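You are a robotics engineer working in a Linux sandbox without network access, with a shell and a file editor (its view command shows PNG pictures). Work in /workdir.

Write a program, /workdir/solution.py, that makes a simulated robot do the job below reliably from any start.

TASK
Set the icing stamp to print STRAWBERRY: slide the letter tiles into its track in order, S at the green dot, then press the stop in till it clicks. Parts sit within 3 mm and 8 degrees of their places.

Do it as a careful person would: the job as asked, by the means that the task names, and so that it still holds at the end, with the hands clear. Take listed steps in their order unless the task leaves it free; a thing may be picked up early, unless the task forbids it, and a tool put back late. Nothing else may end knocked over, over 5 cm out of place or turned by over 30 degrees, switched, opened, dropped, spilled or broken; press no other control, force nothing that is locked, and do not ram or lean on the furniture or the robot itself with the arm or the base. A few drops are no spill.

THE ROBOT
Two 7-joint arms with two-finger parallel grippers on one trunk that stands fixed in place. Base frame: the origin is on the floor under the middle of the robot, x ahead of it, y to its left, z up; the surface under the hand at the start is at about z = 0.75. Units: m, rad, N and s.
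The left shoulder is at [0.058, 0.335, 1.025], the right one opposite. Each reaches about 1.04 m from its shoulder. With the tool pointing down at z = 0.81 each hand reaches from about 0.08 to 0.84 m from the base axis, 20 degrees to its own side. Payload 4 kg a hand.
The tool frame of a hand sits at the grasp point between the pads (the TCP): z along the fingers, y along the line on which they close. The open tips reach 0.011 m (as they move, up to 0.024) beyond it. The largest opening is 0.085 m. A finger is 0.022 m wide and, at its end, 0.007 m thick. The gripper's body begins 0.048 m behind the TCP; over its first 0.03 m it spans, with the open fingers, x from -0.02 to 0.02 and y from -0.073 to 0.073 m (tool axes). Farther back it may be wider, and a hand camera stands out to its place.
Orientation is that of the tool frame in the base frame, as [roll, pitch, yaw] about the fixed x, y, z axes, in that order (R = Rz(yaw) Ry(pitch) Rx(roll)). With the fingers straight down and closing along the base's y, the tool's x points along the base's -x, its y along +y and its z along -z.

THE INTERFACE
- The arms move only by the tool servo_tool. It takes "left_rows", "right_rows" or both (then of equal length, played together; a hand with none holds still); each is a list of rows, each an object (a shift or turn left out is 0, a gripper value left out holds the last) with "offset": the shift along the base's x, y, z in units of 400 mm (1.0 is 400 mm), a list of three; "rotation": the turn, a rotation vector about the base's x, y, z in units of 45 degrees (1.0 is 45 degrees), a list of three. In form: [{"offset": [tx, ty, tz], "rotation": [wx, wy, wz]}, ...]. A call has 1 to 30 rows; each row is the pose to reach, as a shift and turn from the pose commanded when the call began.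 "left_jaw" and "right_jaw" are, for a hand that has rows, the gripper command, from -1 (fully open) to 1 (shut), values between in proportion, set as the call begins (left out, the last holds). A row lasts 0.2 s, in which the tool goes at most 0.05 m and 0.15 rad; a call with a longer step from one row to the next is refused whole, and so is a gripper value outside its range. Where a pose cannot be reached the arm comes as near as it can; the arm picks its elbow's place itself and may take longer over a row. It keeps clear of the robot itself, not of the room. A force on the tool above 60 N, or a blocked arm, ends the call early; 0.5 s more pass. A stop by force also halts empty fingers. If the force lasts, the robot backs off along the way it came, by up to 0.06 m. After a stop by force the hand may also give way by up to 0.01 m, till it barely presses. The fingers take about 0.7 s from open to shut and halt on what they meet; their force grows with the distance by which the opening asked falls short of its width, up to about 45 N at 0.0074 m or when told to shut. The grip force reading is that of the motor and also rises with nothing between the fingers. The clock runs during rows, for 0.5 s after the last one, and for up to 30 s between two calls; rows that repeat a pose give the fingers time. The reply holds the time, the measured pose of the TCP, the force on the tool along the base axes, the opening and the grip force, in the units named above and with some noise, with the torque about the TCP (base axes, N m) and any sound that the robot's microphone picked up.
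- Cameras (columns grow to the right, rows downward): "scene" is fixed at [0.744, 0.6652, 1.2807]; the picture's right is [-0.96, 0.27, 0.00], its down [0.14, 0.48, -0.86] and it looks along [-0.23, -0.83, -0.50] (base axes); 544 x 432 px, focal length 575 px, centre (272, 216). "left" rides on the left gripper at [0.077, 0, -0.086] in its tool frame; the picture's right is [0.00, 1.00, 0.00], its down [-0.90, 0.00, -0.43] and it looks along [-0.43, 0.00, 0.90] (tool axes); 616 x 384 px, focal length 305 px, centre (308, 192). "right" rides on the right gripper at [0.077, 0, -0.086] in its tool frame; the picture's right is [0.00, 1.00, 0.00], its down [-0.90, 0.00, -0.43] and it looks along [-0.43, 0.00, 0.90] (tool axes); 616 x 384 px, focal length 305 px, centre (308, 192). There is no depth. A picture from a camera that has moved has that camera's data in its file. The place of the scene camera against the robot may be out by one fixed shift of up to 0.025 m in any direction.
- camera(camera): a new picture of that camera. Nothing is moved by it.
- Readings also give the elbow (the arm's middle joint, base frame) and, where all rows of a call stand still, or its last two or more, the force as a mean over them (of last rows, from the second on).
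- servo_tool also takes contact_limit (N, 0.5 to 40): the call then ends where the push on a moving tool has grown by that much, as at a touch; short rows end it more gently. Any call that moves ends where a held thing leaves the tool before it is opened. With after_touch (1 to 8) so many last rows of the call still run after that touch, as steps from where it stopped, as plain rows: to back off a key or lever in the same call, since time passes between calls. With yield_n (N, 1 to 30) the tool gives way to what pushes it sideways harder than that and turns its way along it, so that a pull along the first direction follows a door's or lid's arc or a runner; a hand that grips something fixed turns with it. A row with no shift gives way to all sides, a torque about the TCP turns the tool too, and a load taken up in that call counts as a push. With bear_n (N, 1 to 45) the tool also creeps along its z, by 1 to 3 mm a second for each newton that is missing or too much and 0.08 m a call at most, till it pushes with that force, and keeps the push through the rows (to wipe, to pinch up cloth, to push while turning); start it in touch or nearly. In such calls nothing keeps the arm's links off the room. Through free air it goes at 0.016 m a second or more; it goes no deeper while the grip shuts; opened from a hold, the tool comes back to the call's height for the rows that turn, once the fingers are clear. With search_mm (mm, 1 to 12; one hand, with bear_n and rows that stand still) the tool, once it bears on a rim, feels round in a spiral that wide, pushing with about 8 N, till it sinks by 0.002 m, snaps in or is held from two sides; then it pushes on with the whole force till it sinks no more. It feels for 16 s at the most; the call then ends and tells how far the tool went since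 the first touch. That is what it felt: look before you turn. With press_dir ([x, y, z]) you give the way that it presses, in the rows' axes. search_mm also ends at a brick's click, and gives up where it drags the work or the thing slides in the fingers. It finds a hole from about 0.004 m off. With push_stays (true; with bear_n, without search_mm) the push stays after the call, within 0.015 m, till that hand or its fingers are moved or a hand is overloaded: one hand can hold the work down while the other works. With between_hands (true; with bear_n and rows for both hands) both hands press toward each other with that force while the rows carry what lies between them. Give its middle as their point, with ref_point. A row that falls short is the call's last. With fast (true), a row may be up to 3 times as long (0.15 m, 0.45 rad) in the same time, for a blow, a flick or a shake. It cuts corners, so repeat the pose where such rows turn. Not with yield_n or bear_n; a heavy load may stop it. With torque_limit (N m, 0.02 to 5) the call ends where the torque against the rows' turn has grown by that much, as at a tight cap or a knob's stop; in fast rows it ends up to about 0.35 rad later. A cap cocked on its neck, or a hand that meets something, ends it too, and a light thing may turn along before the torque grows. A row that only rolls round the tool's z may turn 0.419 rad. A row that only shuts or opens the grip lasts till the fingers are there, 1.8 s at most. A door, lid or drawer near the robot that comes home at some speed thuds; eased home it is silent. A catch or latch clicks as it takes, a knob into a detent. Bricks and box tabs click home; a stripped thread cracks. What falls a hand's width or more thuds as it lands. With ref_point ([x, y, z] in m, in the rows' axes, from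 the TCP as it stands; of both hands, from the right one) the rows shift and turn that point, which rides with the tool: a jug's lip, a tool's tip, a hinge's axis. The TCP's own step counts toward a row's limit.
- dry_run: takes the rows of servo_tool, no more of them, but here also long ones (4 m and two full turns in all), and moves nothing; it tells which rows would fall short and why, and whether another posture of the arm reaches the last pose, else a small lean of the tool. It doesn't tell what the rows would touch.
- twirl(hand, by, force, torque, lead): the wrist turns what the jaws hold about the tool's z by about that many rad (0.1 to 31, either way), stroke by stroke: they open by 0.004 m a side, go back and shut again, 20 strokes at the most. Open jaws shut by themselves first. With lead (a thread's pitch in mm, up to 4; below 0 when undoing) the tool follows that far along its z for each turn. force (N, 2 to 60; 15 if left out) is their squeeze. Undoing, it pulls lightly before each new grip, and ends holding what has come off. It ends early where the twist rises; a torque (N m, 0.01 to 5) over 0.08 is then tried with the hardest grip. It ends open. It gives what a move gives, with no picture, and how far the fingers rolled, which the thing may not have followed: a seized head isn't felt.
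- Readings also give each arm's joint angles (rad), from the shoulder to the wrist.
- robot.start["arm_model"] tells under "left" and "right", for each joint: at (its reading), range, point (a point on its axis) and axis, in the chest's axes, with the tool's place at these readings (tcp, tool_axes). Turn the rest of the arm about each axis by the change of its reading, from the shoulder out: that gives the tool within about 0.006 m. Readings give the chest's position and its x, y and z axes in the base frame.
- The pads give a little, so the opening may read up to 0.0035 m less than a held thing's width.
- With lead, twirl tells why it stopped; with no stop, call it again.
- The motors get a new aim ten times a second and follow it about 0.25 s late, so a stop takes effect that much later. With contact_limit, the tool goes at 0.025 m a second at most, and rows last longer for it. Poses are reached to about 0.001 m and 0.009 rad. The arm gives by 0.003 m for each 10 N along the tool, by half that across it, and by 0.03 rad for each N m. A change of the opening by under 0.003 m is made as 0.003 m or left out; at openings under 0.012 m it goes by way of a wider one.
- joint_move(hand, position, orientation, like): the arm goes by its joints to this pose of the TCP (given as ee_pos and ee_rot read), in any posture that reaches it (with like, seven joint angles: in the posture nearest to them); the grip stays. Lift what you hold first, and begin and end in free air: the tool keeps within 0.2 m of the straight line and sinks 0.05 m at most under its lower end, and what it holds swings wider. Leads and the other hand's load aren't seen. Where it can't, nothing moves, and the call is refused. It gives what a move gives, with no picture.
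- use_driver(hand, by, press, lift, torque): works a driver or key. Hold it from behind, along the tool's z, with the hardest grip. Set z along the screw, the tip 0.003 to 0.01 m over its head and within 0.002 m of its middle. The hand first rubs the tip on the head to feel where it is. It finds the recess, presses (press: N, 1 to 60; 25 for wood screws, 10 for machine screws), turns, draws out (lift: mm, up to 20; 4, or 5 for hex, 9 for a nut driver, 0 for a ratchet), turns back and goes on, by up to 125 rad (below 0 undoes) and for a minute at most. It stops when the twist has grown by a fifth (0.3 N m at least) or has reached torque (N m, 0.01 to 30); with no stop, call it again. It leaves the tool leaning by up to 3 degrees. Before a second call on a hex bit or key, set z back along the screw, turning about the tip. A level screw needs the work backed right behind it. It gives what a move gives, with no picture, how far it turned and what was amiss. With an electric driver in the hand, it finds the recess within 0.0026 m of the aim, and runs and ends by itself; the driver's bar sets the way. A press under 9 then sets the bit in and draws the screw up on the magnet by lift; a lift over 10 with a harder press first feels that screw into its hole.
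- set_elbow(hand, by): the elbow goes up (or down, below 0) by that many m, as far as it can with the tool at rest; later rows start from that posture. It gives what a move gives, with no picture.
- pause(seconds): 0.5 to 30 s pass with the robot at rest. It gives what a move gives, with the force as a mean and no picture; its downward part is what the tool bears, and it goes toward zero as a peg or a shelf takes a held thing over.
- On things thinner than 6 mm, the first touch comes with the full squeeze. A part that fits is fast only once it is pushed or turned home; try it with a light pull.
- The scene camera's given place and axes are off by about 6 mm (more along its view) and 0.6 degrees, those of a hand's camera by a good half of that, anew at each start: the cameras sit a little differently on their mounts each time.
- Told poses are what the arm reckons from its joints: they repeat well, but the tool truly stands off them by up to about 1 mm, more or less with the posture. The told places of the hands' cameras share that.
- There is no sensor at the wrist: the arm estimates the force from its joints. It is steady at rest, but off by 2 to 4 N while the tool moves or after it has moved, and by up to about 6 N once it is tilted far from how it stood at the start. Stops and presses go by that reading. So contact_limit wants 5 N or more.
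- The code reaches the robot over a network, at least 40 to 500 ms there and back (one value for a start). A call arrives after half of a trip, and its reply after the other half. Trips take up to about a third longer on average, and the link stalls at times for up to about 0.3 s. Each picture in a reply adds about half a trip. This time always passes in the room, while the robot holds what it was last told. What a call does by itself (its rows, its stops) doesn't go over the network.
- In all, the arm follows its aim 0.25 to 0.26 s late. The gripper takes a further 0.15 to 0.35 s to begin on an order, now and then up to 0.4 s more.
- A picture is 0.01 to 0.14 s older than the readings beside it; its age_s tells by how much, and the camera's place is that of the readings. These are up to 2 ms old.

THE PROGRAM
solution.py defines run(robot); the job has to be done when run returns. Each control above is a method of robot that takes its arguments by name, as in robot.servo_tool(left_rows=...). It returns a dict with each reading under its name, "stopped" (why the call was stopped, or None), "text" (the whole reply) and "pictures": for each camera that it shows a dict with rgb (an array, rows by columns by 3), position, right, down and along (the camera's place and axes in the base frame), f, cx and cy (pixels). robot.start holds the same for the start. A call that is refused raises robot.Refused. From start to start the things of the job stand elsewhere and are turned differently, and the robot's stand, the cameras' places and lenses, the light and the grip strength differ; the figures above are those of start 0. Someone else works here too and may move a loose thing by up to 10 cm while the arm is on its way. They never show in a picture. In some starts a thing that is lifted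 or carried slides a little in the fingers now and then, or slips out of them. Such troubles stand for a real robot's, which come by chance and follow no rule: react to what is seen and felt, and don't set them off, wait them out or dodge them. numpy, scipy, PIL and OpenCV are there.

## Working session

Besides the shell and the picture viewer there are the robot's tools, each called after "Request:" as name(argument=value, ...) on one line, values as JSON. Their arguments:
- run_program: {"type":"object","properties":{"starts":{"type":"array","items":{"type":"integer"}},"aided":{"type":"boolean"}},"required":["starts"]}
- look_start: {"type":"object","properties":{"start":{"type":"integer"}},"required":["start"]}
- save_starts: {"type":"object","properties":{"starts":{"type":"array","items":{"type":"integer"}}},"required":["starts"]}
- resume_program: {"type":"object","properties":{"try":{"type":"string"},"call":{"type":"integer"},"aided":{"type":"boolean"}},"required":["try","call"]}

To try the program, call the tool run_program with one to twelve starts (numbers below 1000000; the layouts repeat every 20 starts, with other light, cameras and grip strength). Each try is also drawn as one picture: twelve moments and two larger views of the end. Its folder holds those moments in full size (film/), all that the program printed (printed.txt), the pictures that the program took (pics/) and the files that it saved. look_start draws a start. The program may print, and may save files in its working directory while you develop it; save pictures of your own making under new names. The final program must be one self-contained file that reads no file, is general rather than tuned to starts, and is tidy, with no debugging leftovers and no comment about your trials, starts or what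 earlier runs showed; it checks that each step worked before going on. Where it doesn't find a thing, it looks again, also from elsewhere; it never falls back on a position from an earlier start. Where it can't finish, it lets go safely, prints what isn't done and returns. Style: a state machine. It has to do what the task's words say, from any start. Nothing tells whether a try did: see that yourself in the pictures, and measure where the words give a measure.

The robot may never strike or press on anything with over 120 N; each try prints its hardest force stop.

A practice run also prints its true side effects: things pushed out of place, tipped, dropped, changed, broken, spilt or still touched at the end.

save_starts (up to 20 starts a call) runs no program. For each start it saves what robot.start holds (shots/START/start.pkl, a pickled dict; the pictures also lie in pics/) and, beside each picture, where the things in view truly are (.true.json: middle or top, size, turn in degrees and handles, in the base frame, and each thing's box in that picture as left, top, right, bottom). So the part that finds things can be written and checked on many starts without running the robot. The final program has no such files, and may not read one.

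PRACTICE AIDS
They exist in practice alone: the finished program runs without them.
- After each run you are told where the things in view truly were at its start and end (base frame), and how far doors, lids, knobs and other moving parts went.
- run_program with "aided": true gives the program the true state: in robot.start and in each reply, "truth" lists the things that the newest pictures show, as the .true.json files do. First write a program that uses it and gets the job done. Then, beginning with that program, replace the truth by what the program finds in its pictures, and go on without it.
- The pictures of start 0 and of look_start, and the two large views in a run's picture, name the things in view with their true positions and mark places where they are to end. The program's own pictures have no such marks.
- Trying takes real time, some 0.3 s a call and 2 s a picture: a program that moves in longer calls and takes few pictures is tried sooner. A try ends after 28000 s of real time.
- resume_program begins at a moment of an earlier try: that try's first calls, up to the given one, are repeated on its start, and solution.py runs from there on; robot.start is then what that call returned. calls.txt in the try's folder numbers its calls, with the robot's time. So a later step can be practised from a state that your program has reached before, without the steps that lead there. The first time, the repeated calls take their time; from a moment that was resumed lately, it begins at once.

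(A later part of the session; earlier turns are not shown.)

View /workdir/pics/sc0.png

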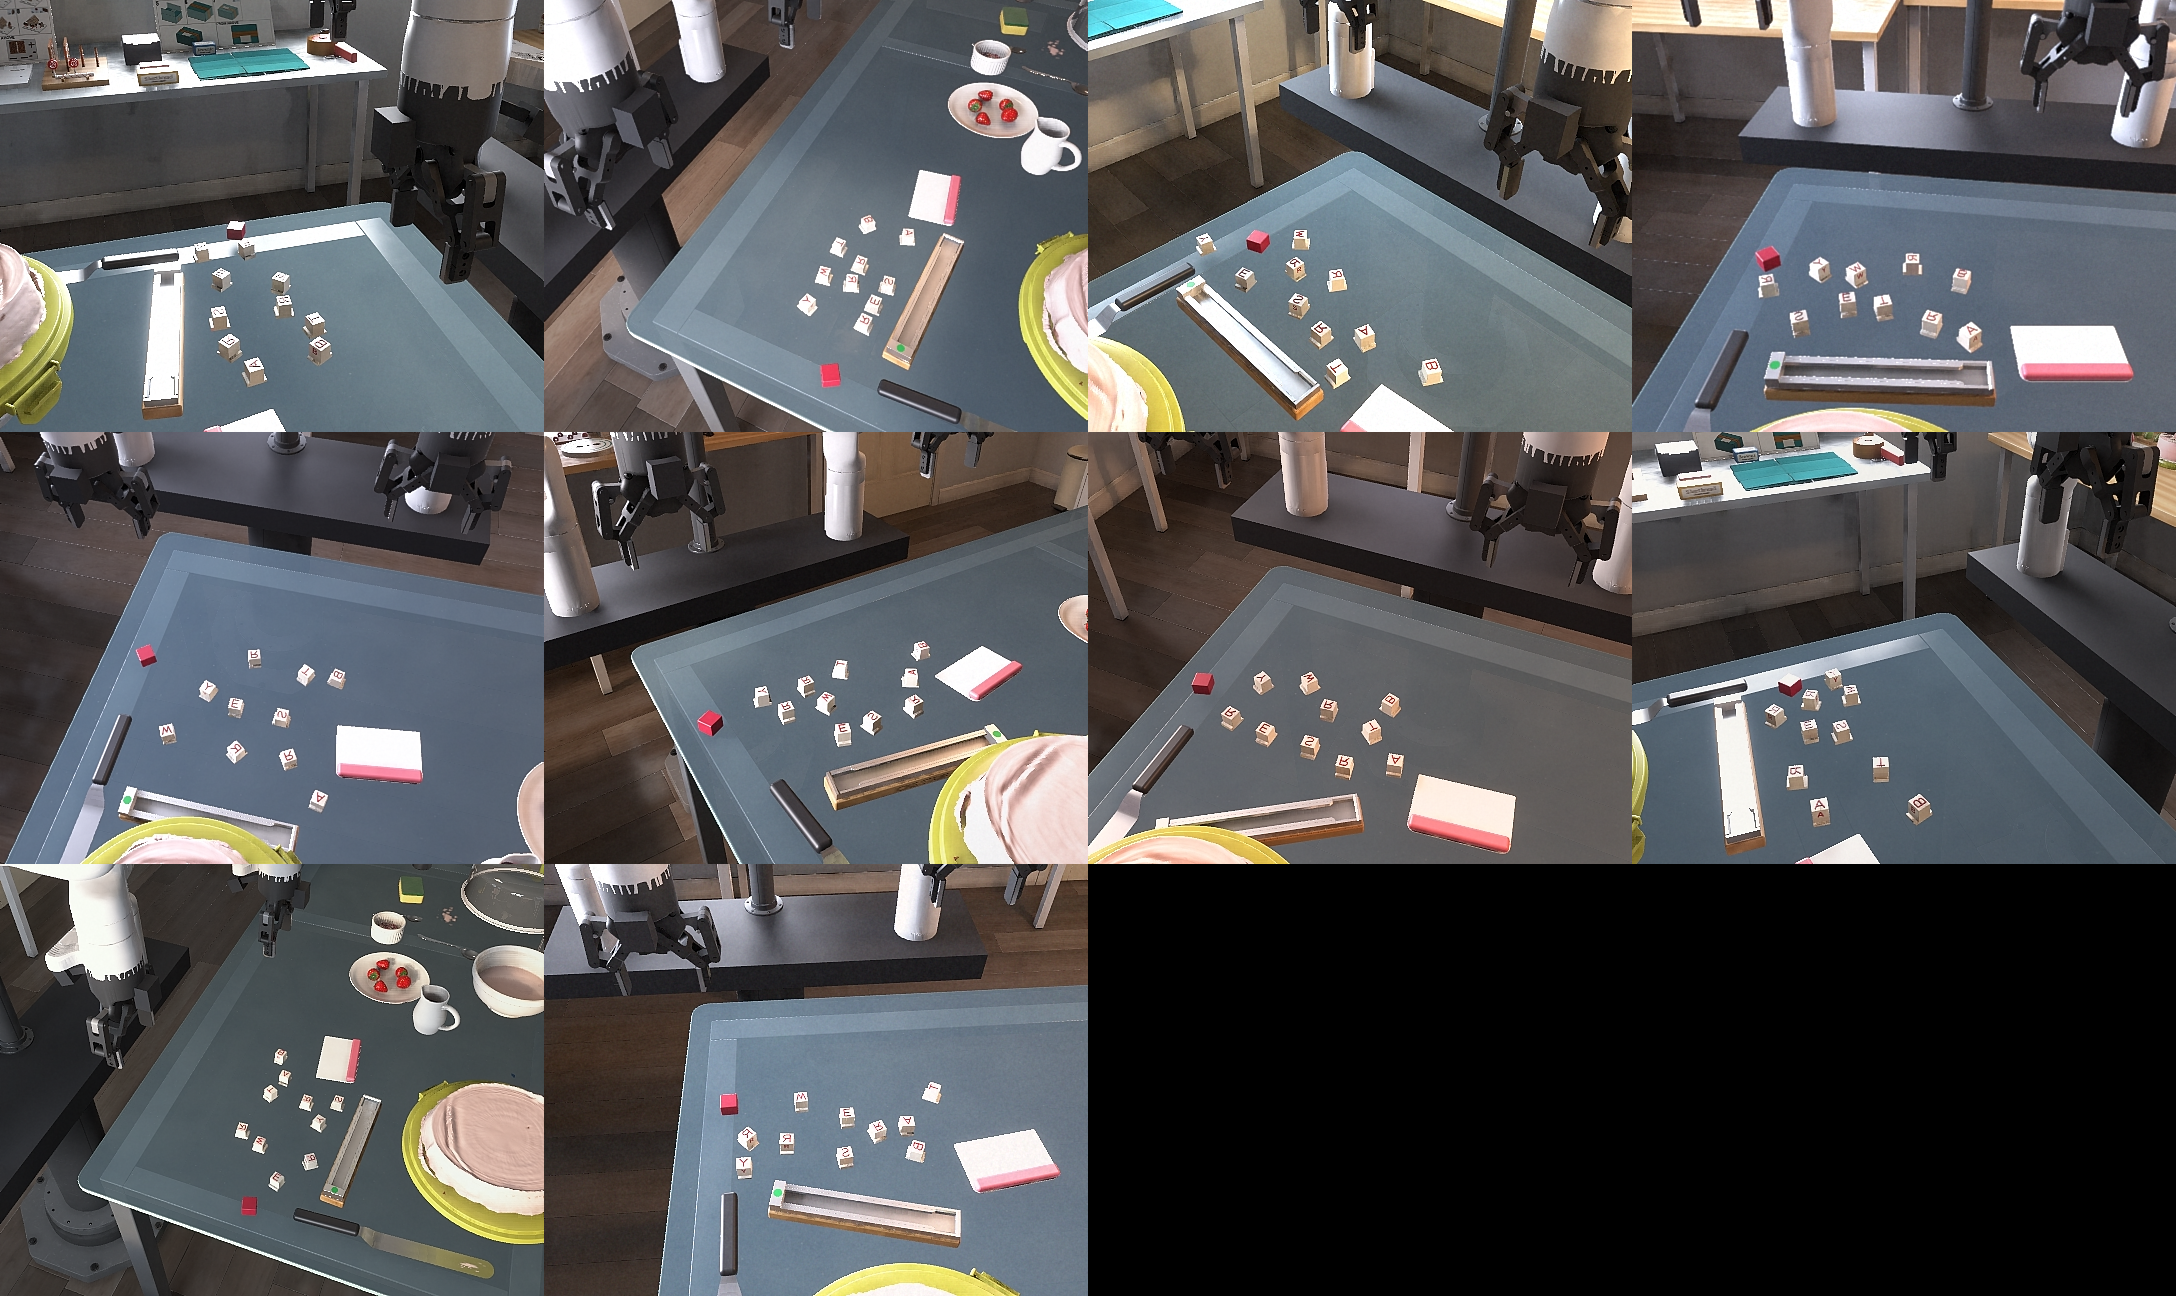

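```bash
cd /workdir; mkdir -p dev; cat > dev/base.py <<'E'
import numpy as np, cv2, pickle
from scipy.spatial.transform import Rotation as Rot

def Rz(a): return Rot.from_euler('z',a).as_matrix()
def Ry(a): return Rot.from_euler('y',a).as_matrix()
def Rx(a): return Rot.from_euler('x',a).as_matrix()
DOWN=np.diag([-1.,1.,-1.])
CAM=np.array([0.077,0,-0.086])
class Arm:
    def __init__(s,robot,side):
        s.robot=robot; s.side=side; s.last=robot.start; s.sync()
    def sync(s):
        s.p=np.array(s.last[s.side+'_ee_pos']); s.R=Rot.from_euler('xyz',s.last[s.side+'_ee_rot']).as_matrix()
    def meas(s):
        return np.array(s.last[s.side+'_ee_pos']), Rot.from_euler('xyz',s.last[s.side+'_ee_rot']).as_matrix()
    def go(s,p=None,R=None,jaw=None,step=0.04,rstep=0.13,hold=0,**kw):
        p=s.p if p is None else np.array(p,float); R=s.R if R is None else R
        while True:
            d=p-s.p; w=Rot.from_matrix(R@s.R.T).as_rotvec()
            n=max(1,int(np.ceil(max(np.linalg.norm(d)/step,np.linalg.norm(w)/rstep))))
            m=min(n,30-hold)
            rows=[{'offset':list(d*(i+1)/n/0.4),'rotation':list(w*(i+1)/n/(np.pi/4))} for i in range(m)]
            if m==n: rows+= [rows[-1]]*hold
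            a={s.side+'_rows':rows}
            if jaw is not None: a[s.side+'_jaw']=jaw
            s.last=s.robot.servo_tool(**a,**kw)
            if s.last['stopped']:
                print('stopped',s.last['stopped']); s.sync(); return s.last
            s.p=s.p+d*m/n; s.R=Rot.from_rotvec(w*m/n).as_matrix()@s.R
            if m==n: return s.last
    def view(s,target,dist,yaw,pitch=0,**kw):
        R=Rz(yaw)@Ry(pitch)@DOWN
        al=R@np.array([-0.43,0,0.903])
        p=np.array(target)-al*dist-R@CAM
        return s.go(p,R,**kw)
def thing(r,name):
    return [t for t in r['truth'] if t['name']==name]
E
cat dev/base.py > solution.py; cat >> solution.py <<'E'
def run(robot):
    print(robot.start.keys())
    tr=robot.start['truth']
    print(tr if not isinstance(tr,dict) else tr.keys())
    L=Arm(robot,'left')
    st=thing(robot.start,'icing stamp')[0]
    c=np.array(st['centre']); a=np.radians(st['yaw']); u=np.array([np.cos(a),np.sin(a),0])
    log=[]
    def snap():
        r=robot.camera(camera='left'); log.append(r); print(r['text'][:400]); print(r['pictures'].keys())
    yaw=a+np.pi/2
    r=L.view([0.62,0.07,0.76],0.3,0); print(r['text'], r['pictures'].keys()); snap()
    for k in [-0.1,0,0.1]:
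        L.view(c+u*k,0.21,yaw); snap()
    L.view(c-u*0.1,0.21,yaw,pitch=0.44); snap()
    L.view(c+u*0.1,0.21,yaw,pitch=0.44); snap()
    # low
    R=Rz(yaw)@DOWN
    for k in [-0.1,0.1]:
        L.go(c+u*k+[0.0,0,0.045],R); snap()
    L.go(c+[0,0,0.1],R)
    R=Rz(yaw-np.pi/2)@DOWN
    for k in [-0.13,-0.1,0.05,0.1]:
        L.go(c+u*k+[0.0,0,0.045],R); snap()
    L.go(c+[0,0,0.1],R)
    for n in ['end stop','letter s tile','letter t tile']:
        t=np.array(thing(robot.start,n)[0]['centre'])
        L.go(t+[0.02,0,0.045],DOWN); snap()
    pickle.dump(log,open('log.pkl','wb'))
E
```

```text
(no output)
```

Request:
run_program(starts=[0], aided=true)

```text
start 0: the program ran to its end; ended at 41 s after 32 calls; force stops 0; side effects: none; picture: runs/003_start0/film.png
truly, at the start (base frame, m): icing stamp middle [0.727, 0.084, 0.767], turned -98.0 degrees; letter s tile middle [0.655, 0.072, 0.762], turned -91.0 degrees; letter t tile middle [0.537, 0.12, 0.762], turned -79.0 degrees; letter r tile middle [0.581, -0.08, 0.762], turned 15.0 degrees; letter a tile middle [0.633, 0.179, 0.762], turned -84.0 degrees; letter w tile middle [0.554, 0.021, 0.762], turned -45.0 degrees; letter b tile middle [0.546, 0.167, 0.762], turned 118.0 degrees; letter e tile middle [0.635, -0.012, 0.762], turned -54.0 degrees; letter r tile middle [0.565, 0.073, 0.762], turned -96.0 degrees; letter r tile middle [0.653, 0.13, 0.762], turned 32.0 degrees; letter y tile middle [0.651, -0.09, 0.762], turned -85.0 degrees; end stop middle [0.585, -0.141, 0.76], turned 63.0 degrees; icing scraper middle [0.658, 0.3, 0.756], turned -82.0 degrees; strawberry middle [0.691, 0.557, 0.767], turned 172.0 degrees; front carrier clip middle [0.861, 0.21, 0.82],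 turned to 166.0 degrees (shut 0.0, open 168.0); strawberry middle [0.66, 0.602, 0.77], turned -80.0 degrees
truly, at the end (base frame, m): icing stamp middle [0.727, 0.084, 0.767], turned -98.0 degrees; letter s tile middle [0.655, 0.072, 0.762], turned -91.0 degrees; letter t tile middle [0.537, 0.12, 0.762], turned -79.0 degrees; letter r tile middle [0.581, -0.08, 0.762], turned 15.0 degrees; letter a tile middle [0.633, 0.179, 0.762], turned -84.0 degrees; letter w tile middle [0.554, 0.021, 0.762], turned -45.0 degrees; letter b tile middle [0.546, 0.167, 0.762], turned 118.0 degrees; letter e tile middle [0.635, -0.012, 0.762], turned -54.0 degrees; letter r tile middle [0.565, 0.073, 0.762], turned -96.0 degrees; letter r tile middle [0.653, 0.13, 0.762], turned 32.0 degrees; letter y tile middle [0.651, -0.09, 0.762], turned -85.0 degrees; end stop middle [0.585, -0.141, 0.76], turned 63.0 degrees; icing scraper middle [0.658, 0.3, 0.756], turned -82.0 degrees; front carrier clip middle [0.861, 0.21, 0.82], turned to 166.0 degrees (shut 0.0, open 168.0); strawberry puree jug middle [0.835, 0.465, 0.8], turned -30.0 degrees; icing spatula middle [0.859, -0.095, 0.764], turned 2.0 degrees
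truly, parts that move: front carrier clip turns from 0 (shut) to 168 (open) degrees: 166 at the start, 166 to 166 on the way, 166 at the end
 'centre': [0.635, -0.012, 0.762], 'size': [0.02, 0.026, 0.025], 'yaw': -54.0, 'tilt': 0, 'foot_top_z': [0.75, 0.775]}, {'name': 'letter r tile', 'centre': [0.565, 0.073, 0.762], 'size': [0.02, 0.026, 0.025], 'yaw': -96.0, 'tilt': 0, 'foot_top_z': [0.75, 0.775]}, {'name': 'letter r tile', 'centre': [0.653, 0.13, 0.762], 'size': [0.02, 0.026, 0.025], 'yaw': 32.0, 'tilt': 0, 'foot_top_z': [0.75, 0.775]}, {'name': 'letter y tile', 'centre': [0.651, -0.09, 0.762], 'size': [0.02, 0.026, 0.025], 'yaw': -85.0, 'tilt': 0, 'foot_top_z': [0.75, 0.775]}, {'name': 'end stop', 'centre': [0.585, -0.141, 0.76], 'size': [0.026, 0.026, 0.021], 'yaw': 63.0, 'tilt': 0, 'foot_top_z': [0.75, 0.771]}, {'name': 'icing scraper', 'centre': [0.658, 0.3, 0.756], 'size': [0.13, 0.085, 0.012], 'yaw': -82.0, 'tilt': 0, 'foot_top_z': [0.75, 0.762]}, {'name': 'strawberry', 'centre': [0.691, 0.557, 0.767], 'size': [0.034, 0.027, 0.026], 'yaw': 172.0, 'tilt': 21, 'foot_top_z': [0.747, 0.787]}, {'name': 'front carrier clip', 'centre': [0.861, 0.21, 0.82], 'handles': [[0.86, 0.211, 0.806]], 'moves': 'turns', 'axis': [-0.62, -0.78, 0.0], 'pivot': [0.863, 0.208, 0.834], 'now': 166.0, 'shut_open': [0.0, 168.0]}, {'name': 'strawberry', 'centre': [0.66, 0.602, 0.77], 'size': [0.037, 0.032, 0.028], 'yaw': -80.0, 'tilt': 0, 'foot_top_z': [0.756, 0.784]}]
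clock: 2.6
left_ee_pos: [0.5679, 0.0709, 0.9456]
left_ee_rot: [-3.141, 0.0, 3.141]
left_wrist_force: [0.4, -0.7, 0.4]
left_ft_torque: [0.03, 0.11, -0.05]
left_width: 0.0851
left_grip_force: 0.2
left_joint angles: [0.161, 0.787, -0.656, 1.157, 0.461, 1.339, 2.368]
left_elbow: [0.353, 0.289, 1.325]
right_ee_pos: [0.4382, -0.1386, 1.0847]
right_ee_rot: [-3.142, 0.002, -3.141]
right_wrist_force: [0.4, 0.3, 1.2]
right_ft_torque: [-0.1, 0.06, -0.1]
right_width: 0.0851
right_grip_force: 0.1
right_joint angles: [-0.014, 0.34, -0.693, 1.401, 0.216, 1.475, 2.47]
right_elbow: [0.197, -0.339, 1.423]
left joints allow a turn about the tool's z of: [0.873, -6.109]
chest position: [-0.0, 0.0001, 1.0246]
chest axes: [[1.0, 0.0, 0.0], [0.0, 1.0, 0.0], [0.0, 0.0, 1.0]] dict_keys([])
taken
dict_keys(['left'])
taken
dict_keys(['left'])
taken
dict_keys(['left'])
taken
dict_keys(['left'])
taken
dict_keys(['left'])
taken
dict_keys(['left'])
taken
dict_keys(['left'])
taken
dict_keys(['left'])
taken
dict_keys(['left'])
taken
dict_keys(['left'])
taken
dict_keys(['left'])
taken
dict_keys(['left'])
taken
dict_keys(['left'])
taken
dict_keys(['left'])
taken
dict_keys(['left'])
```

```bash
cd /workdir; ls runs/003_start0 runs/003_start0/pics; cat runs/003_start0/calls.txt | head -20; cat > dev/mont.py <<'E'
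import sys,cv2,numpy as np
out=sys.argv[1]; cols=int(sys.argv[2]); sc=float(sys.argv[3]); fs=sys.argv[4:]
ims=[]
for f in fs:
    im=cv2.imread(f); im=cv2.resize(im,None,fx=sc,fy=sc,interpolation=cv2.INTER_CUBIC if sc>1 else cv2.INTER_AREA)
    cv2.putText(im,'/'.join(f.split('/')[-3:]),(3,12),0,0.4,(0,255,255),1); ims.append(im)
H=max(i.shape[0] for i in ims);W=max(i.shape[1] for i in ims)
ims=[cv2.copyMakeBorder(i,0,H-i.shape[0],0,W-i.shape[1],0) for i in ims]
while len(ims)%cols: ims.append(ims[0]*0)
cv2.imwrite(out,np.vstack([np.hstack(ims[i:i+cols]) for i in range(0,len(ims),cols)]))
E
python3 dev/mont.py pics/m.png 3 1 $(ls runs/003_start0/pics/*left.png | tail -15)
```

```text
runs/003_start0:
calls.txt
film
film.png
log.pkl
pics
printed.txt
solution.py

runs/003_start0/pics:
000_left.json
000_left.png
000_right.json
000_right.png
000_scene.json
000_scene.png
002_left.json
002_left.png
005_left.json
005_left.png
007_left.json
007_left.png
009_left.json
009_left.png
012_left.json
012_left.png
014_left.json
014_left.png
016_left.json
016_left.png
019_left.json
019_left.png
023_left.json
023_left.png
025_left.json
025_left.png
027_left.json
027_left.png
030_left.json
030_left.png
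033_left.json
033_left.png
036_left.json
036_left.png
038_left.json
038_left.png
1 2.6 s servo_tool
2 2.9 s camera
3 5.8 s servo_tool
4 6.0 s camera
5 7.5 s servo_tool
6 7.8 s camera
7 10.2 s servo_tool
8 10.5 s camera
9 11.8 s servo_tool
10 12.0 s camera
11 13.1 s servo_tool
12 13.4 s camera
13 16.2 s servo_tool
14 16.5 s camera
15 19.1 s servo_tool
16 19.5 s camera
17 21.8 s servo_tool
18 24.5 s servo_tool
19 24.8 s camera
20 25.8 s servo_tool
```

View /workdir/pics/m.png

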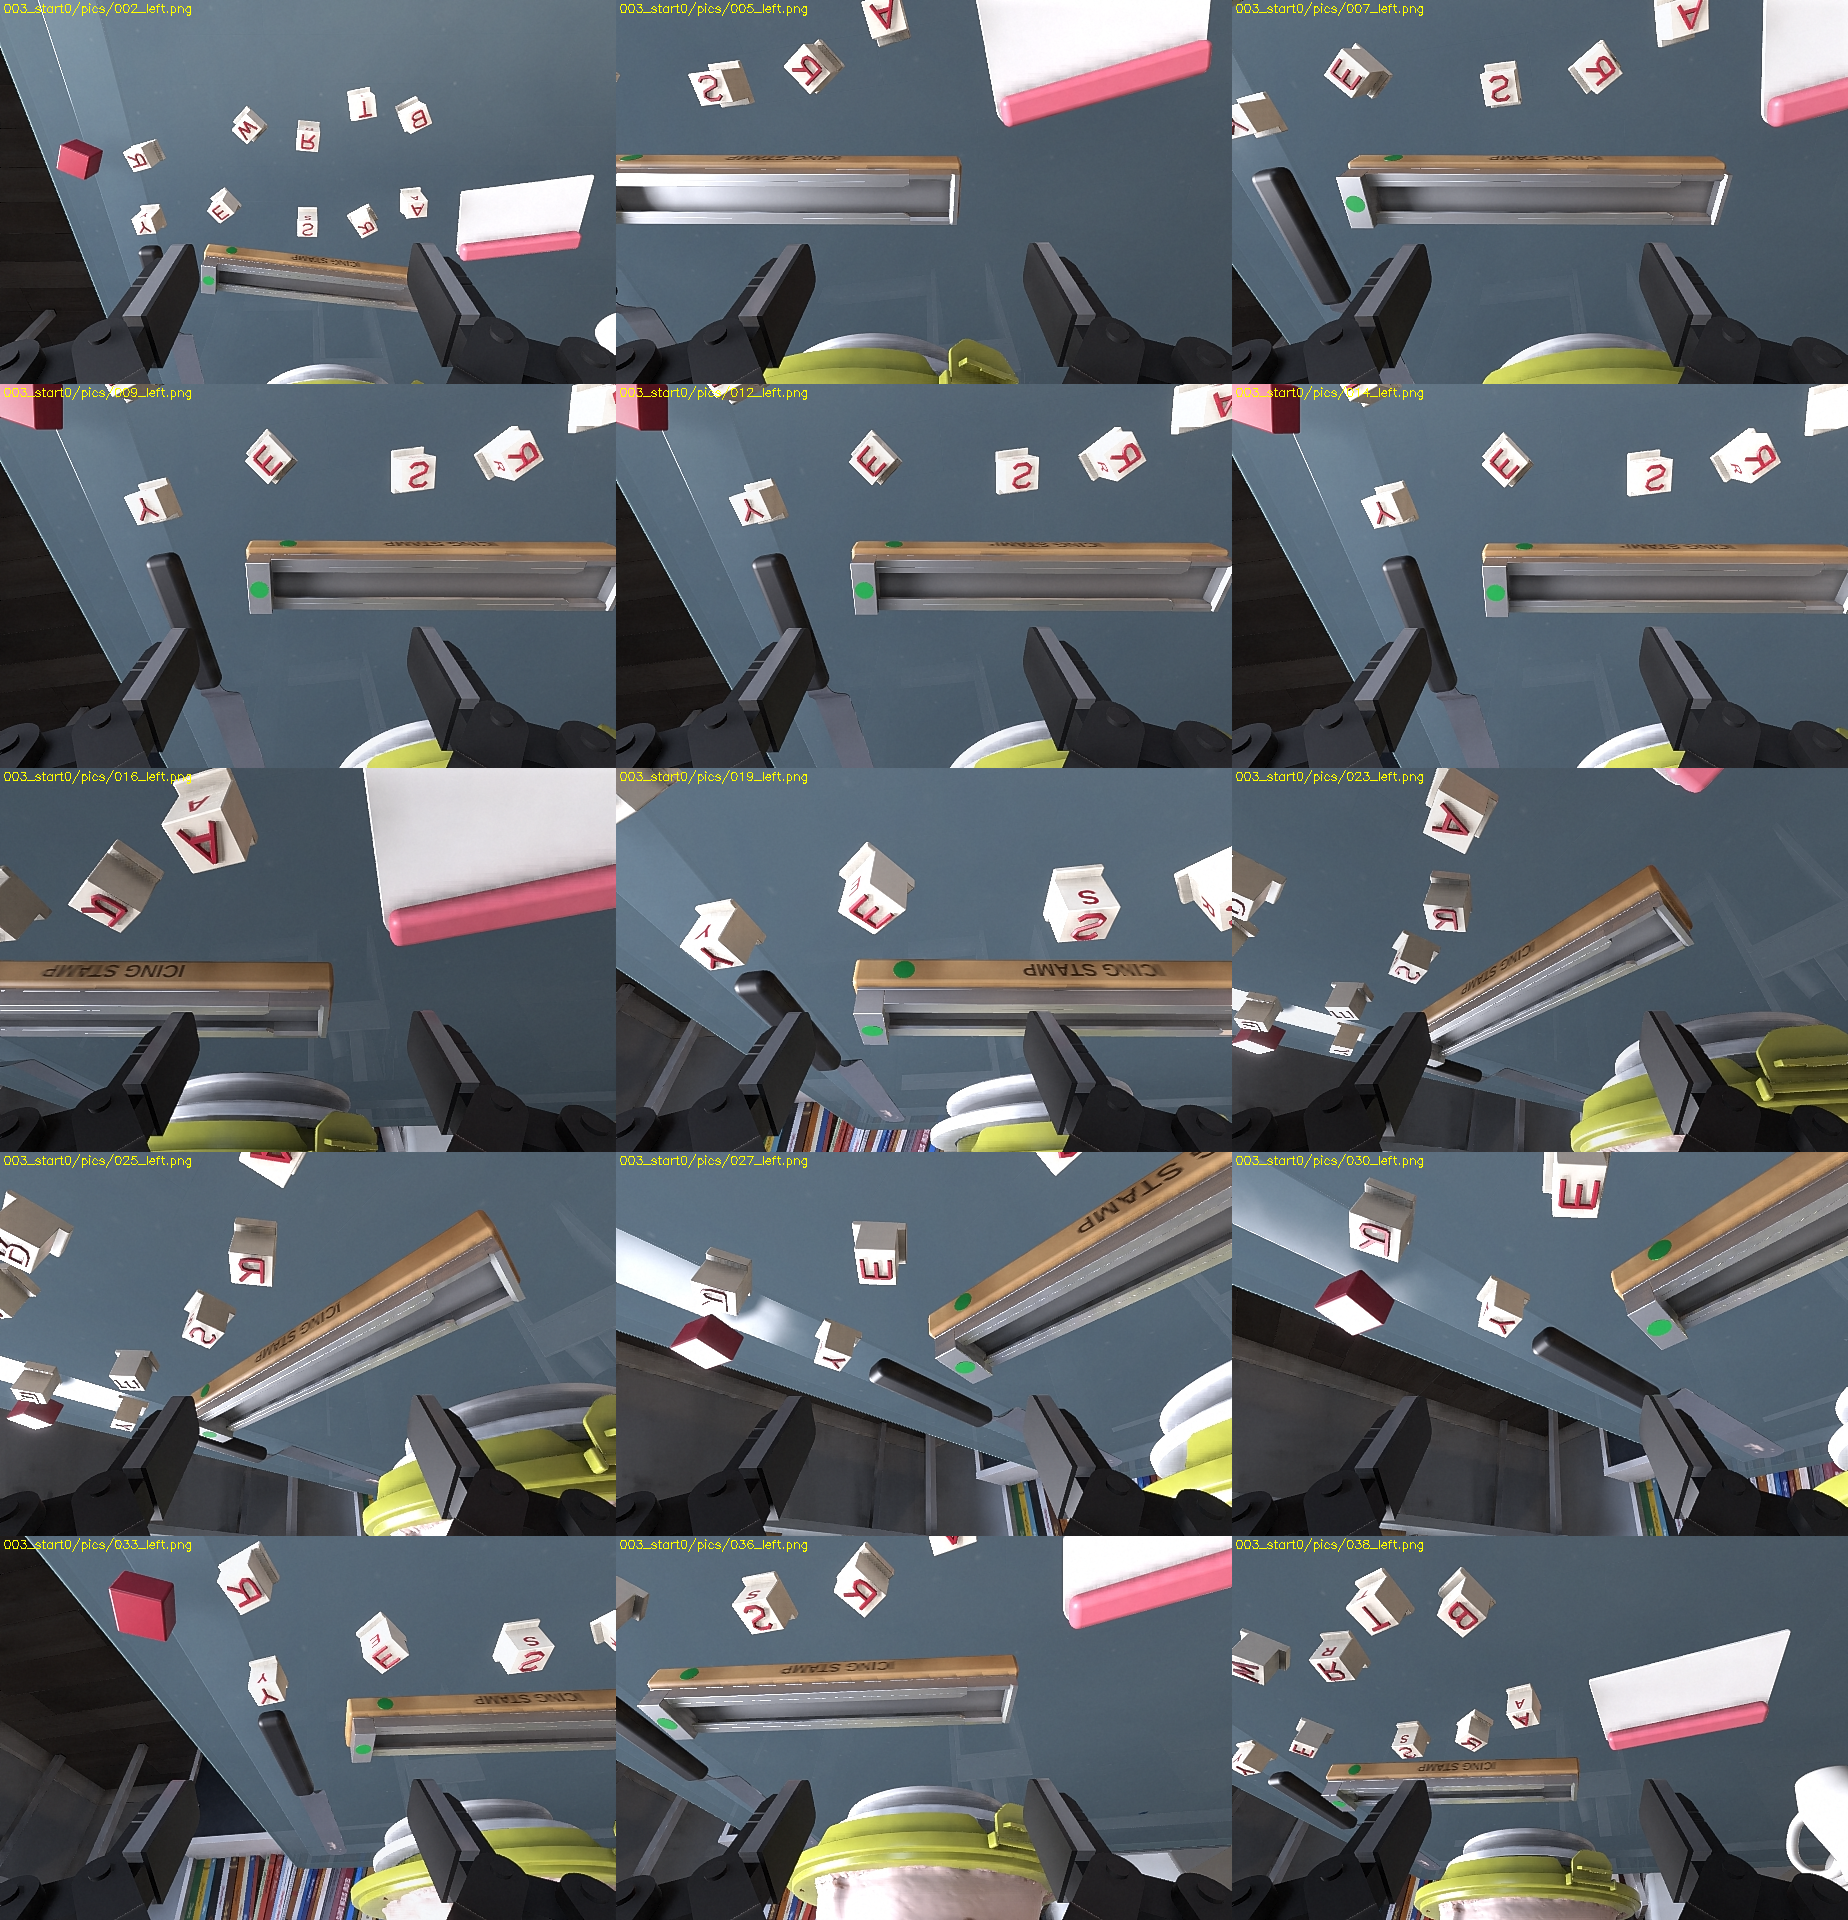

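```bash
cd /workdir; cat runs/003_start0/calls.txt | tail -13; python3 -c "
import pickle,numpy as np
np.set_printoptions(precision=3,suppress=True)
L=pickle.load(open('runs/003_start0/log.pkl','rb'))
print(L[0].keys())
for r in L:
    p=r['pictures']['left'];print(p['position'],p['along'],p['right'],p['f'],p['cx'],p['cy'])
"; grep -n -i "stopped\|short" runs/003_start0/printed.txt | cut -c1-300
```

```text
20 25.8 s servo_tool
21 26.1 s camera
22 28.6 s servo_tool
23 28.8 s camera
24 30.9 s servo_tool
25 31.2 s camera
26 32.7 s servo_tool
27 34.9 s servo_tool
28 35.2 s camera
29 38.1 s servo_tool
30 38.4 s camera
31 40.8 s servo_tool
32 41.1 s camera
dict_keys(['stopped', 'text', 'taken', 'truth', 'pictures'])
[0.491 0.07  1.031] [ 0.431 -0.    -0.902] [-0.     1.    -0.001] 305.3 308.0 192.0
[0.652 0.194 0.956] [ 0.429 -0.06  -0.901] [ 0.137  0.991 -0.001] 305.3 308.0 192.0
[0.638 0.095 0.956] [ 0.428 -0.059 -0.902] [0.137 0.991 0.   ] 305.3 308.0 192.0
[0.624 0.009 0.955] [ 0.432 -0.06  -0.9  ] [ 0.137  0.991 -0.001] 305.3 308.0 192.0
[0.625 0.016 0.955] [ 0.425 -0.058 -0.903] [0.137 0.991 0.   ] 305.3 308.0 192.0
[0.622 0.007 0.954] [ 0.427 -0.063 -0.902] [ 0.14   0.99  -0.003] 305.3 308.0 192.0
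[0.589 0.215 0.86 ] [ 0.765 -0.111 -0.634] [ 0.139  0.99  -0.006] 305.3 308.0 192.0
[0.562 0.016 0.861] [ 0.765 -0.111 -0.635] [ 0.139  0.99  -0.006] 305.3 308.0 192.0
[0.623 0.243 0.888] [ 0.484 -0.605 -0.633] [ 0.777  0.629 -0.007] 305.3 308.0 192.0
[0.619 0.213 0.888] [ 0.484 -0.605 -0.633] [ 0.777  0.629 -0.006] 305.3 308.0 192.0
[0.598 0.066 0.887] [ 0.484 -0.604 -0.633] [ 0.777  0.63  -0.007] 305.3 308.0 192.0
[0.591 0.017 0.888] [ 0.484 -0.605 -0.633] [ 0.777  0.629 -0.007] 305.3 308.0 192.0
[ 0.517 -0.038  0.918] [ 0.758 -0.154 -0.633] [ 0.194  0.981 -0.006] 305.3 308.0 192.0
[0.587 0.174 0.921] [ 0.758 -0.154 -0.633] [ 0.195  0.981 -0.005] 305.3 308.0 192.0
[0.47  0.222 0.92 ] [ 0.758 -0.154 -0.634] [ 0.194  0.981 -0.005] 305.3 308.0 192.0
1:dict_keys(['stopped', 'text', 'clock', 'left_ee_pos', 'left_ee_rot', 'left_wrist_force', 'left_ft_torque', 'left_width', 'left_grip_force', 'left_joint angles', 'left_elbow', 'right_ee_pos', 'right_ee_rot', 'right_wrist_force', 'right_ft_torque', 'right_width', 'right_grip_force', 'right_joint ang
```

```bash
cd /workdir; python3 - <<'E'
s=open('dev/base.py').read()
s=s.replace("""            if m==n: return s.last
""","""            pm,Rm=s.meas()
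            if np.linalg.norm(pm-s.p)>0.004 or Rot.from_matrix(Rm@s.R.T).magnitude()>0.03:
                print('SHORT',pm-s.p,Rot.from_matrix(Rm@s.R.T).as_rotvec(),s.last['text'][-300:]); s.sync(); return s.last
            if m==n: return s.last
""")
open('dev/base.py','w').write(s)
E
cat dev/base.py > solution.py; cat >> solution.py <<'E'
def run(robot):
    L=Arm(robot,'left')
    st=thing(robot.start,'icing stamp')[0]
    c=np.array(st['centre']); a=np.radians(st['yaw']); u=np.array([np.cos(a),np.sin(a),0])
    log=[]
    def snap():
        L.go(hold=1)
        r=robot.camera(camera='left'); r['state']=L.last; log.append(r)
    yaw=a+np.pi/2
    pk=c-u*0.11+[0,0,0.008]; gd=c+u*0.11+[0,0,0.008]
    def at(t,dx,dz,yaw,pitch):
        R=Rz(yaw)@Ry(pitch)@DOWN
        L.go(t+Rz(yaw)@np.array([dx,0,dz]),R); snap()
    at(pk,0.075,0.05,yaw,0)
    at(pk,0.075,0.03,yaw,0)
    at(pk,0.04,0.03,yaw,0)
    at(pk,0.04,0.035,yaw,-0.4)
    at(gd,0.04,0.035,yaw,-0.4)
    at(gd,0.075,0.03,yaw,0)
    at(c,0.075,0.06,yaw,0)
    at(pk,0.03,0.035,yaw+np.pi/2,0)
    at(pk,0.07,0.035,yaw+np.pi/2,0)
    at(pk,0.02,0.035,yaw+np.pi/2,-0.3)
    at(pk,0.03,0.06,yaw+np.pi,0)
    at(pk,0.03,0.035,yaw+1.5*np.pi,0)
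    at(pk,-0.03,0.035,yaw+1.5*np.pi,0)
    t=np.array(thing(robot.start,'letter s tile')[0]['centre'])+[0,0,0.013]
    at(t,0.03,0.04,yaw+1.5*np.pi,0)
    at(t,0.03,0.03,yaw+1.0*np.pi,0)
    at(t,0.03,0.03,yaw+0.5*np.pi,0)
    at(t,0.03,0.03,yaw,0)
    at(t,0.07,0.025,yaw,0)
    t=np.array(thing(robot.start,'end stop')[0]['centre'])+[0,0,0.013]
    at(t,0.03,0.03,yaw,-0.3)
    at(t,0.03,0.035,yaw,-0.7)
    pickle.dump(log,open('log.pkl','wb'))
E
```

```text
(no output)
```

Request:
run_program(starts=[2], aided=true)

```text
start 2: the program ran to its end; ended at 59 s after 60 calls; force stops 0; side effects: none; picture: runs/004_start2/film.png
truly, at the start (base frame, m): icing stamp middle [0.664, 0.121, 0.767], turned -88.0 degrees; letter s tile middle [0.572, 0.118, 0.762], turned 110.0 degrees; letter t tile middle [0.607, 0.236, 0.762], turned -96.0 degrees; letter r tile middle [0.53, 0.058, 0.762], turned -179.0 degrees; letter a tile middle [0.545, 0.219, 0.762], turned -16.0 degrees; letter w tile middle [0.484, 0.014, 0.762], turned 45.0 degrees; letter b tile middle [0.523, 0.314, 0.762], turned -120.0 degrees; letter e tile middle [0.596, 0.026, 0.762], turned -72.0 degrees; letter r tile middle [0.502, 0.118, 0.762], turned 58.0 degrees; letter r tile middle [0.583, 0.177, 0.762], turned -88.0 degrees; letter y tile middle [0.597, -0.078, 0.762], turned -100.0 degrees; end stop middle [0.534, -0.029, 0.76], turned -68.0 degrees; icing scraper middle [0.608, 0.35, 0.756], turned -82.0 degrees; strawberry middle [0.641, 0.607, 0.767], turned 172.0 degrees; strawberry middle [0.61, 0.652, 0.77], turned -80.0 degrees; strawberry puree jug middle [0.785, 0.515, 0.8], turned -30.0 degrees
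truly, at the end (base frame, m): icing stamp middle [0.664, 0.121, 0.767], turned -88.0 degrees; letter s tile middle [0.572, 0.118, 0.762], turned 110.0 degrees; letter t tile middle [0.578, 0.243, 0.762], turned -100.0 degrees; letter r tile middle [0.53, 0.058, 0.762], turned -179.0 degrees; letter a tile middle [0.545, 0.219, 0.762], turned -16.0 degrees; letter w tile middle [0.484, 0.014, 0.762], turned 45.0 degrees; letter b tile middle [0.523, 0.314, 0.762], turned -120.0 degrees; letter e tile middle [0.596, 0.026, 0.762], turned -72.0 degrees; letter r tile middle [0.502, 0.118, 0.762], turned 58.0 degrees; letter r tile middle [0.583, 0.177, 0.762], turned -88.0 degrees; letter y tile middle [0.597, -0.078, 0.762], turned -100.0 degrees; end stop middle [0.534, -0.029, 0.76], turned -68.0 degrees; icing spatula middle [0.809, -0.045, 0.764], turned 2.0 degrees; icing scraper middle [0.608, 0.35, 0.756], turned -82.0 degrees; iced cake middle [0.941, 0.147, 0.868]; turntable platter middle [0.95, 0.15, 0.79], turned to 0.0 degrees (shut 0.0, open 360.0)
truly, parts that move: front carrier clip turns from 0 (shut) to 168 (open) degrees: 166 at the start, 166 to 166 on the way, 166 at the end; turntable platter turns from 0 (shut) to 360 (open) degrees: 0 at the start, 0 to 0 on the way, 0 at the end
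0.1641, -0.245, 1.4241]
left joints allow a turn about the tool's z of: [6.283, 0.0]
chest position: [0.0, 0.0, 1.025]
chest axes: [[1.0, -0.0001, 0.0], [0.0001, 1.0, 0.0], [0.0, 0.0, 1.0]]
SHORT [-0.03629326  0.10831553  0.0047    ] [ 0.01110707 -0.36483429 -0.0006011 ] idth: 0.0853
right_grip_force: 0.1
right_joint angles: [0.73, 0.325, -0.056, 1.456, 0.019, 1.363, 2.353]
right_elbow: [0.163, -0.2449, 1.424]
left joints allow a turn about the tool's z of: [6.283, 0.0]
chest position: [0.0, 0.0, 1.025]
chest axes: [[1.0, 0.0, 0.0], [0.0, 1.0, 0.0], [0.0, 0.0, 1.0]]
SHORT [-0.02085431 -0.00091746 -0.0114    ] [ 0.00779405 -0.23587161 -0.00036054] idth: 0.0853
right_grip_force: 0.1
right_joint angles: [0.73, 0.325, -0.056, 1.456, 0.019, 1.363, 2.353]
right_elbow: [0.163, -0.2449, 1.424]
left joints allow a turn about the tool's z of: [6.283, 0.0]
chest position: [0.0, 0.0, 1.025]
chest axes: [[1.0, 0.0, 0.0], [0.0, 1.0, 0.0], [0.0, 0.0, 1.0]]
SHORT [ 0.05898593 -0.13851472  0.0058    ] [ 0.1913038  -0.17906546 -1.56320387] idth: 0.0853
right_grip_force: 0.0
right_joint angles: [0.73, 0.325, -0.056, 1.456, 0.019, 1.363, 2.353]
right_elbow: [0.163, -0.2449, 1.424]
left joints allow a turn about the tool's z of: [6.283, 0.0]
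chest position: [0.0, 0.0, 1.025]
chest axes: [[1.0, 0.0, 0.0], [0.0, 1.0, 0.0], [0.0, 0.0, 1.0]]
SHORT [ 0.06038191 -0.17859035  0.0058    ] [ 0.1913038  -0.17906546 -1.56320387] idth: 0.0853
right_grip_force: 0.1
right_joint angles: [0.73, 0.325, -0.056, 1.456, 0.019, 1.363, 2.353]
right_elbow: [0.163, -0.2449, 1.424]
left joints allow a turn about the tool's z of: [6.283, 0.0]
chest position: [0.0, 0.0, 1.025]
chest axes: [[1.0, 0.0, 0.0], [0.0, 1.0, 0.0], [0.0, 0.0, 1.0]]
SHORT [ 0.05863693 -0.12852081  0.0058    ] [-0.05228055  0.04817098 -1.57063345] idth: 0.0853
right_grip_force: 0.1
right_joint angles: [0.73, 0.325, -0.056, 1.456, 0.019, 1.363, 2.353]
right_elbow: [0.163, -0.2449, 1.424]
left joints allow a turn about the tool's z of: [6.283, 0.0]
chest position: [0.0, 0.0, 1.025]
chest axes: [[1.0, 0.0, 0.0], [0.0, 1.0, 0.0], [0.0, 0.0, 1.0]]
SHORT [-2.81724811e-04  5.30150989e-05 -4.10000000e-03] [-0.0105156   0.29981626  0.00396932]  0.0853
right_grip_force: 0.1
right_joint angles: [0.728, 0.325, -0.058, 1.454, 0.021, 1.363, 2.353]
right_elbow: [0.164, -0.2449, 1.4241]
left joints allow a turn about the tool's z of: [1.571, -0.698]
chest position: [0.0, 0.0, 1.025]
chest axes: [[1.0, 0.0, 0.0], [0.0, 1.0, 0.0], [0.0, 0.0, 1.0]]
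```

```bash
cd /workdir; python3 -c "
import pickle,numpy as np
np.set_printoptions(precision=3,suppress=True)
L=pickle.load(open('runs/004_start2/log.pkl','rb'))
for r in L:
    s=r['state'];print(s['left_ee_pos'],s['left_ee_rot'],s['left_joint angles'],[l[-16:] for l in s['text'].split('\n') if 'allow' in l], s['stopped'])
print(L[8]['state']['text'])
print(L[8]['state'].keys())
"; python3 dev/mont.py pics/m.png 3 1 $(ls runs/004_start2/pics/*left.png | tail -20 | head -12)
```

```text
[0.7353, 0.2337, 0.8251] [3.138, -0.001, -3.103] [0.351, 1.166, 0.738, 0.719, -0.674, 1.419, -3.067] ['of: [6.283, 0.0]'] None
[0.7349, 0.2339, 0.805] [3.138, -0.001, -3.103] [0.356, 1.187, 0.731, 0.744, -0.679, 1.381, -3.058] ['of: [6.283, 0.0]'] None
[0.7006, 0.2327, 0.8045] [-3.142, 0.0, -3.105] [0.426, 1.1, 0.73, 0.979, -0.67, 1.267, -2.986] [' [6.283, -0.175]'] None
[0.7001, 0.2325, 0.8104] [-3.136, 0.398, -3.105] [0.565, 0.888, 0.66, 1.55, -0.845, 0.555, -2.712] [' [6.283, -0.524]'] None
[0.7036, 0.1317, 0.8097] [3.138, 0.398, -3.108] [0.784, 0.984, 0.798, 1.422, -0.834, 0.661, -2.955] ['of: [6.283, 0.0]'] None
[0.7065, 0.1221, 0.8098] [-3.14, 0.366, -3.106] [0.77, 0.998, 0.789, 1.36, -0.796, 0.723, -3.009] ['of: [6.283, 0.0]'] None
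[0.7181, 0.1223, 0.8159] [3.142, 0.236, -3.107] [0.707, 1.084, 0.876, 1.122, -0.813, 1.025, -3.061] ['of: [6.283, 0.0]'] None
[0.7181, 0.1224, 0.8158] [3.142, 0.236, -3.107] [0.707, 1.084, 0.876, 1.122, -0.813, 1.025, -3.061] ['of: [6.283, 0.0]'] None
[0.7181, 0.1224, 0.8158] [3.142, 0.236, -3.107] [0.707, 1.084, 0.876, 1.122, -0.813, 1.025, -3.061] ['of: [6.283, 0.0]'] None
[0.7181, 0.1224, 0.8158] [3.142, 0.236, -3.107] [0.707, 1.084, 0.876, 1.122, -0.813, 1.025, -3.061] ['of: [6.283, 0.0]'] None
[0.6306, 0.2303, 0.8351] [3.14, -0.002, 0.037] [0.246, 0.831, 0.147, 1.293, -0.129, 1.025, -0.117] [': [3.84, -3.491]'] None
[0.6614, 0.2006, 0.8098] [-3.141, 0.002, 1.604] [0.442, 0.976, 0.508, 1.152, -0.466, 1.122, -1.527] [' [5.411, -1.745]'] None
[0.6591, 0.2612, 0.8097] [3.141, 0.002, 1.604] [0.351, 0.949, 0.501, 1.211, -0.459, 1.089, -1.421] [': [5.236, -1.92]'] None
[0.5732, 0.0881, 0.8146] [-3.142, 0.002, 1.604] [0.721, 0.876, 0.534, 1.375, -0.48, 1.019, -1.696] [': [5.76, -0.873]'] None
[0.5423, 0.1171, 0.8049] [3.138, 0.003, 0.033] [0.478, 0.775, 0.113, 1.534, -0.113, 0.841, -0.354] [' [4.189, -2.618]'] None
[0.5711, 0.1483, 0.8051] [3.141, 0.005, -1.532] [0.171, 0.831, -0.302, 1.461, 0.291, 0.897, 0.969] [' [2.618, -4.712]'] None
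[0.6019, 0.1192, 0.8047] [3.14, 0.002, -3.105] [0.042, 0.991, -0.679, 1.285, 0.641, 1.082, 2.309] [' [0.873, -6.109]'] None
[0.6415, 0.1205, 0.8002] [3.14, 0.002, -3.105] [0.061, 1.066, -0.674, 1.11, 0.641, 1.162, 2.388] [' [0.873, -6.109]'] None
[0.5641, -0.0274, 0.803] [-3.14, 0.299, -3.103] [0.391, 0.934, -0.602, 1.44, 0.958, 0.871, 1.726] [' [1.396, -0.175]'] None
[0.5639, -0.0277, 0.8039] [3.141, 0.4, -3.103] [0.286, 1.026, -0.887, 1.522, 1.351, 1.031, 1.447] [' [1.571, -0.698]'] None
clock: 20.0
left_ee_pos: [0.7181, 0.1224, 0.8158]
left_ee_rot: [3.142, 0.236, -3.107]
left_wrist_force: [-2.5, 2.1, -2.6]
left_mean force: [-2.44, 2.01, -2.52]
left_ft_torque: [-0.36, -0.46, -0.14]
left_width: 0.0853
left_grip_force: 0.0
left_joint angles: [0.707, 1.084, 0.876, 1.122, -0.813, 1.025, -3.061]
left_elbow: [0.3491, 0.0933, 1.2169]
right_ee_pos: [0.3762, -0.0225, 1.0492]
right_ee_rot: [-3.14, 0.001, 3.14]
right_wrist_force: [-0.5, 0.2, -0.2]
right_mean force: [-0.53, 0.12, 0.12]
right_ft_torque: [-0.2, -0.14, -0.14]
right_width: 0.0853
right_grip_force: 0.0
right_joint angles: [0.73, 0.325, -0.056, 1.456, 0.019, 1.363, 2.353]
right_elbow: [0.163, -0.2449, 1.424]
left joints allow a turn about the tool's z of: [6.283, 0.0]
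chest position: [0.0, 0.0, 1.025]
chest axes: [[1.0, 0.0, 0.0], [0.0, 1.0, 0.0], [0.0, 0.0, 1.0]]
dict_keys(['stopped', 'text', 'clock', 'left_ee_pos', 'left_ee_rot', 'left_wrist_force', 'left_mean force', 'left_ft_torque', 'left_width', 'left_grip_force', 'left_joint angles', 'left_elbow', 'right_ee_pos', 'right_ee_rot', 'right_wrist_force', 'right_mean force', 'right_ft_torque', 'right_width', 'right_grip_force', 'right_joint angles', 'right_elbow', "left joints allow a turn about the tool's z of", 'chest position', 'chest axes', 'truth', 'pictures'])
```

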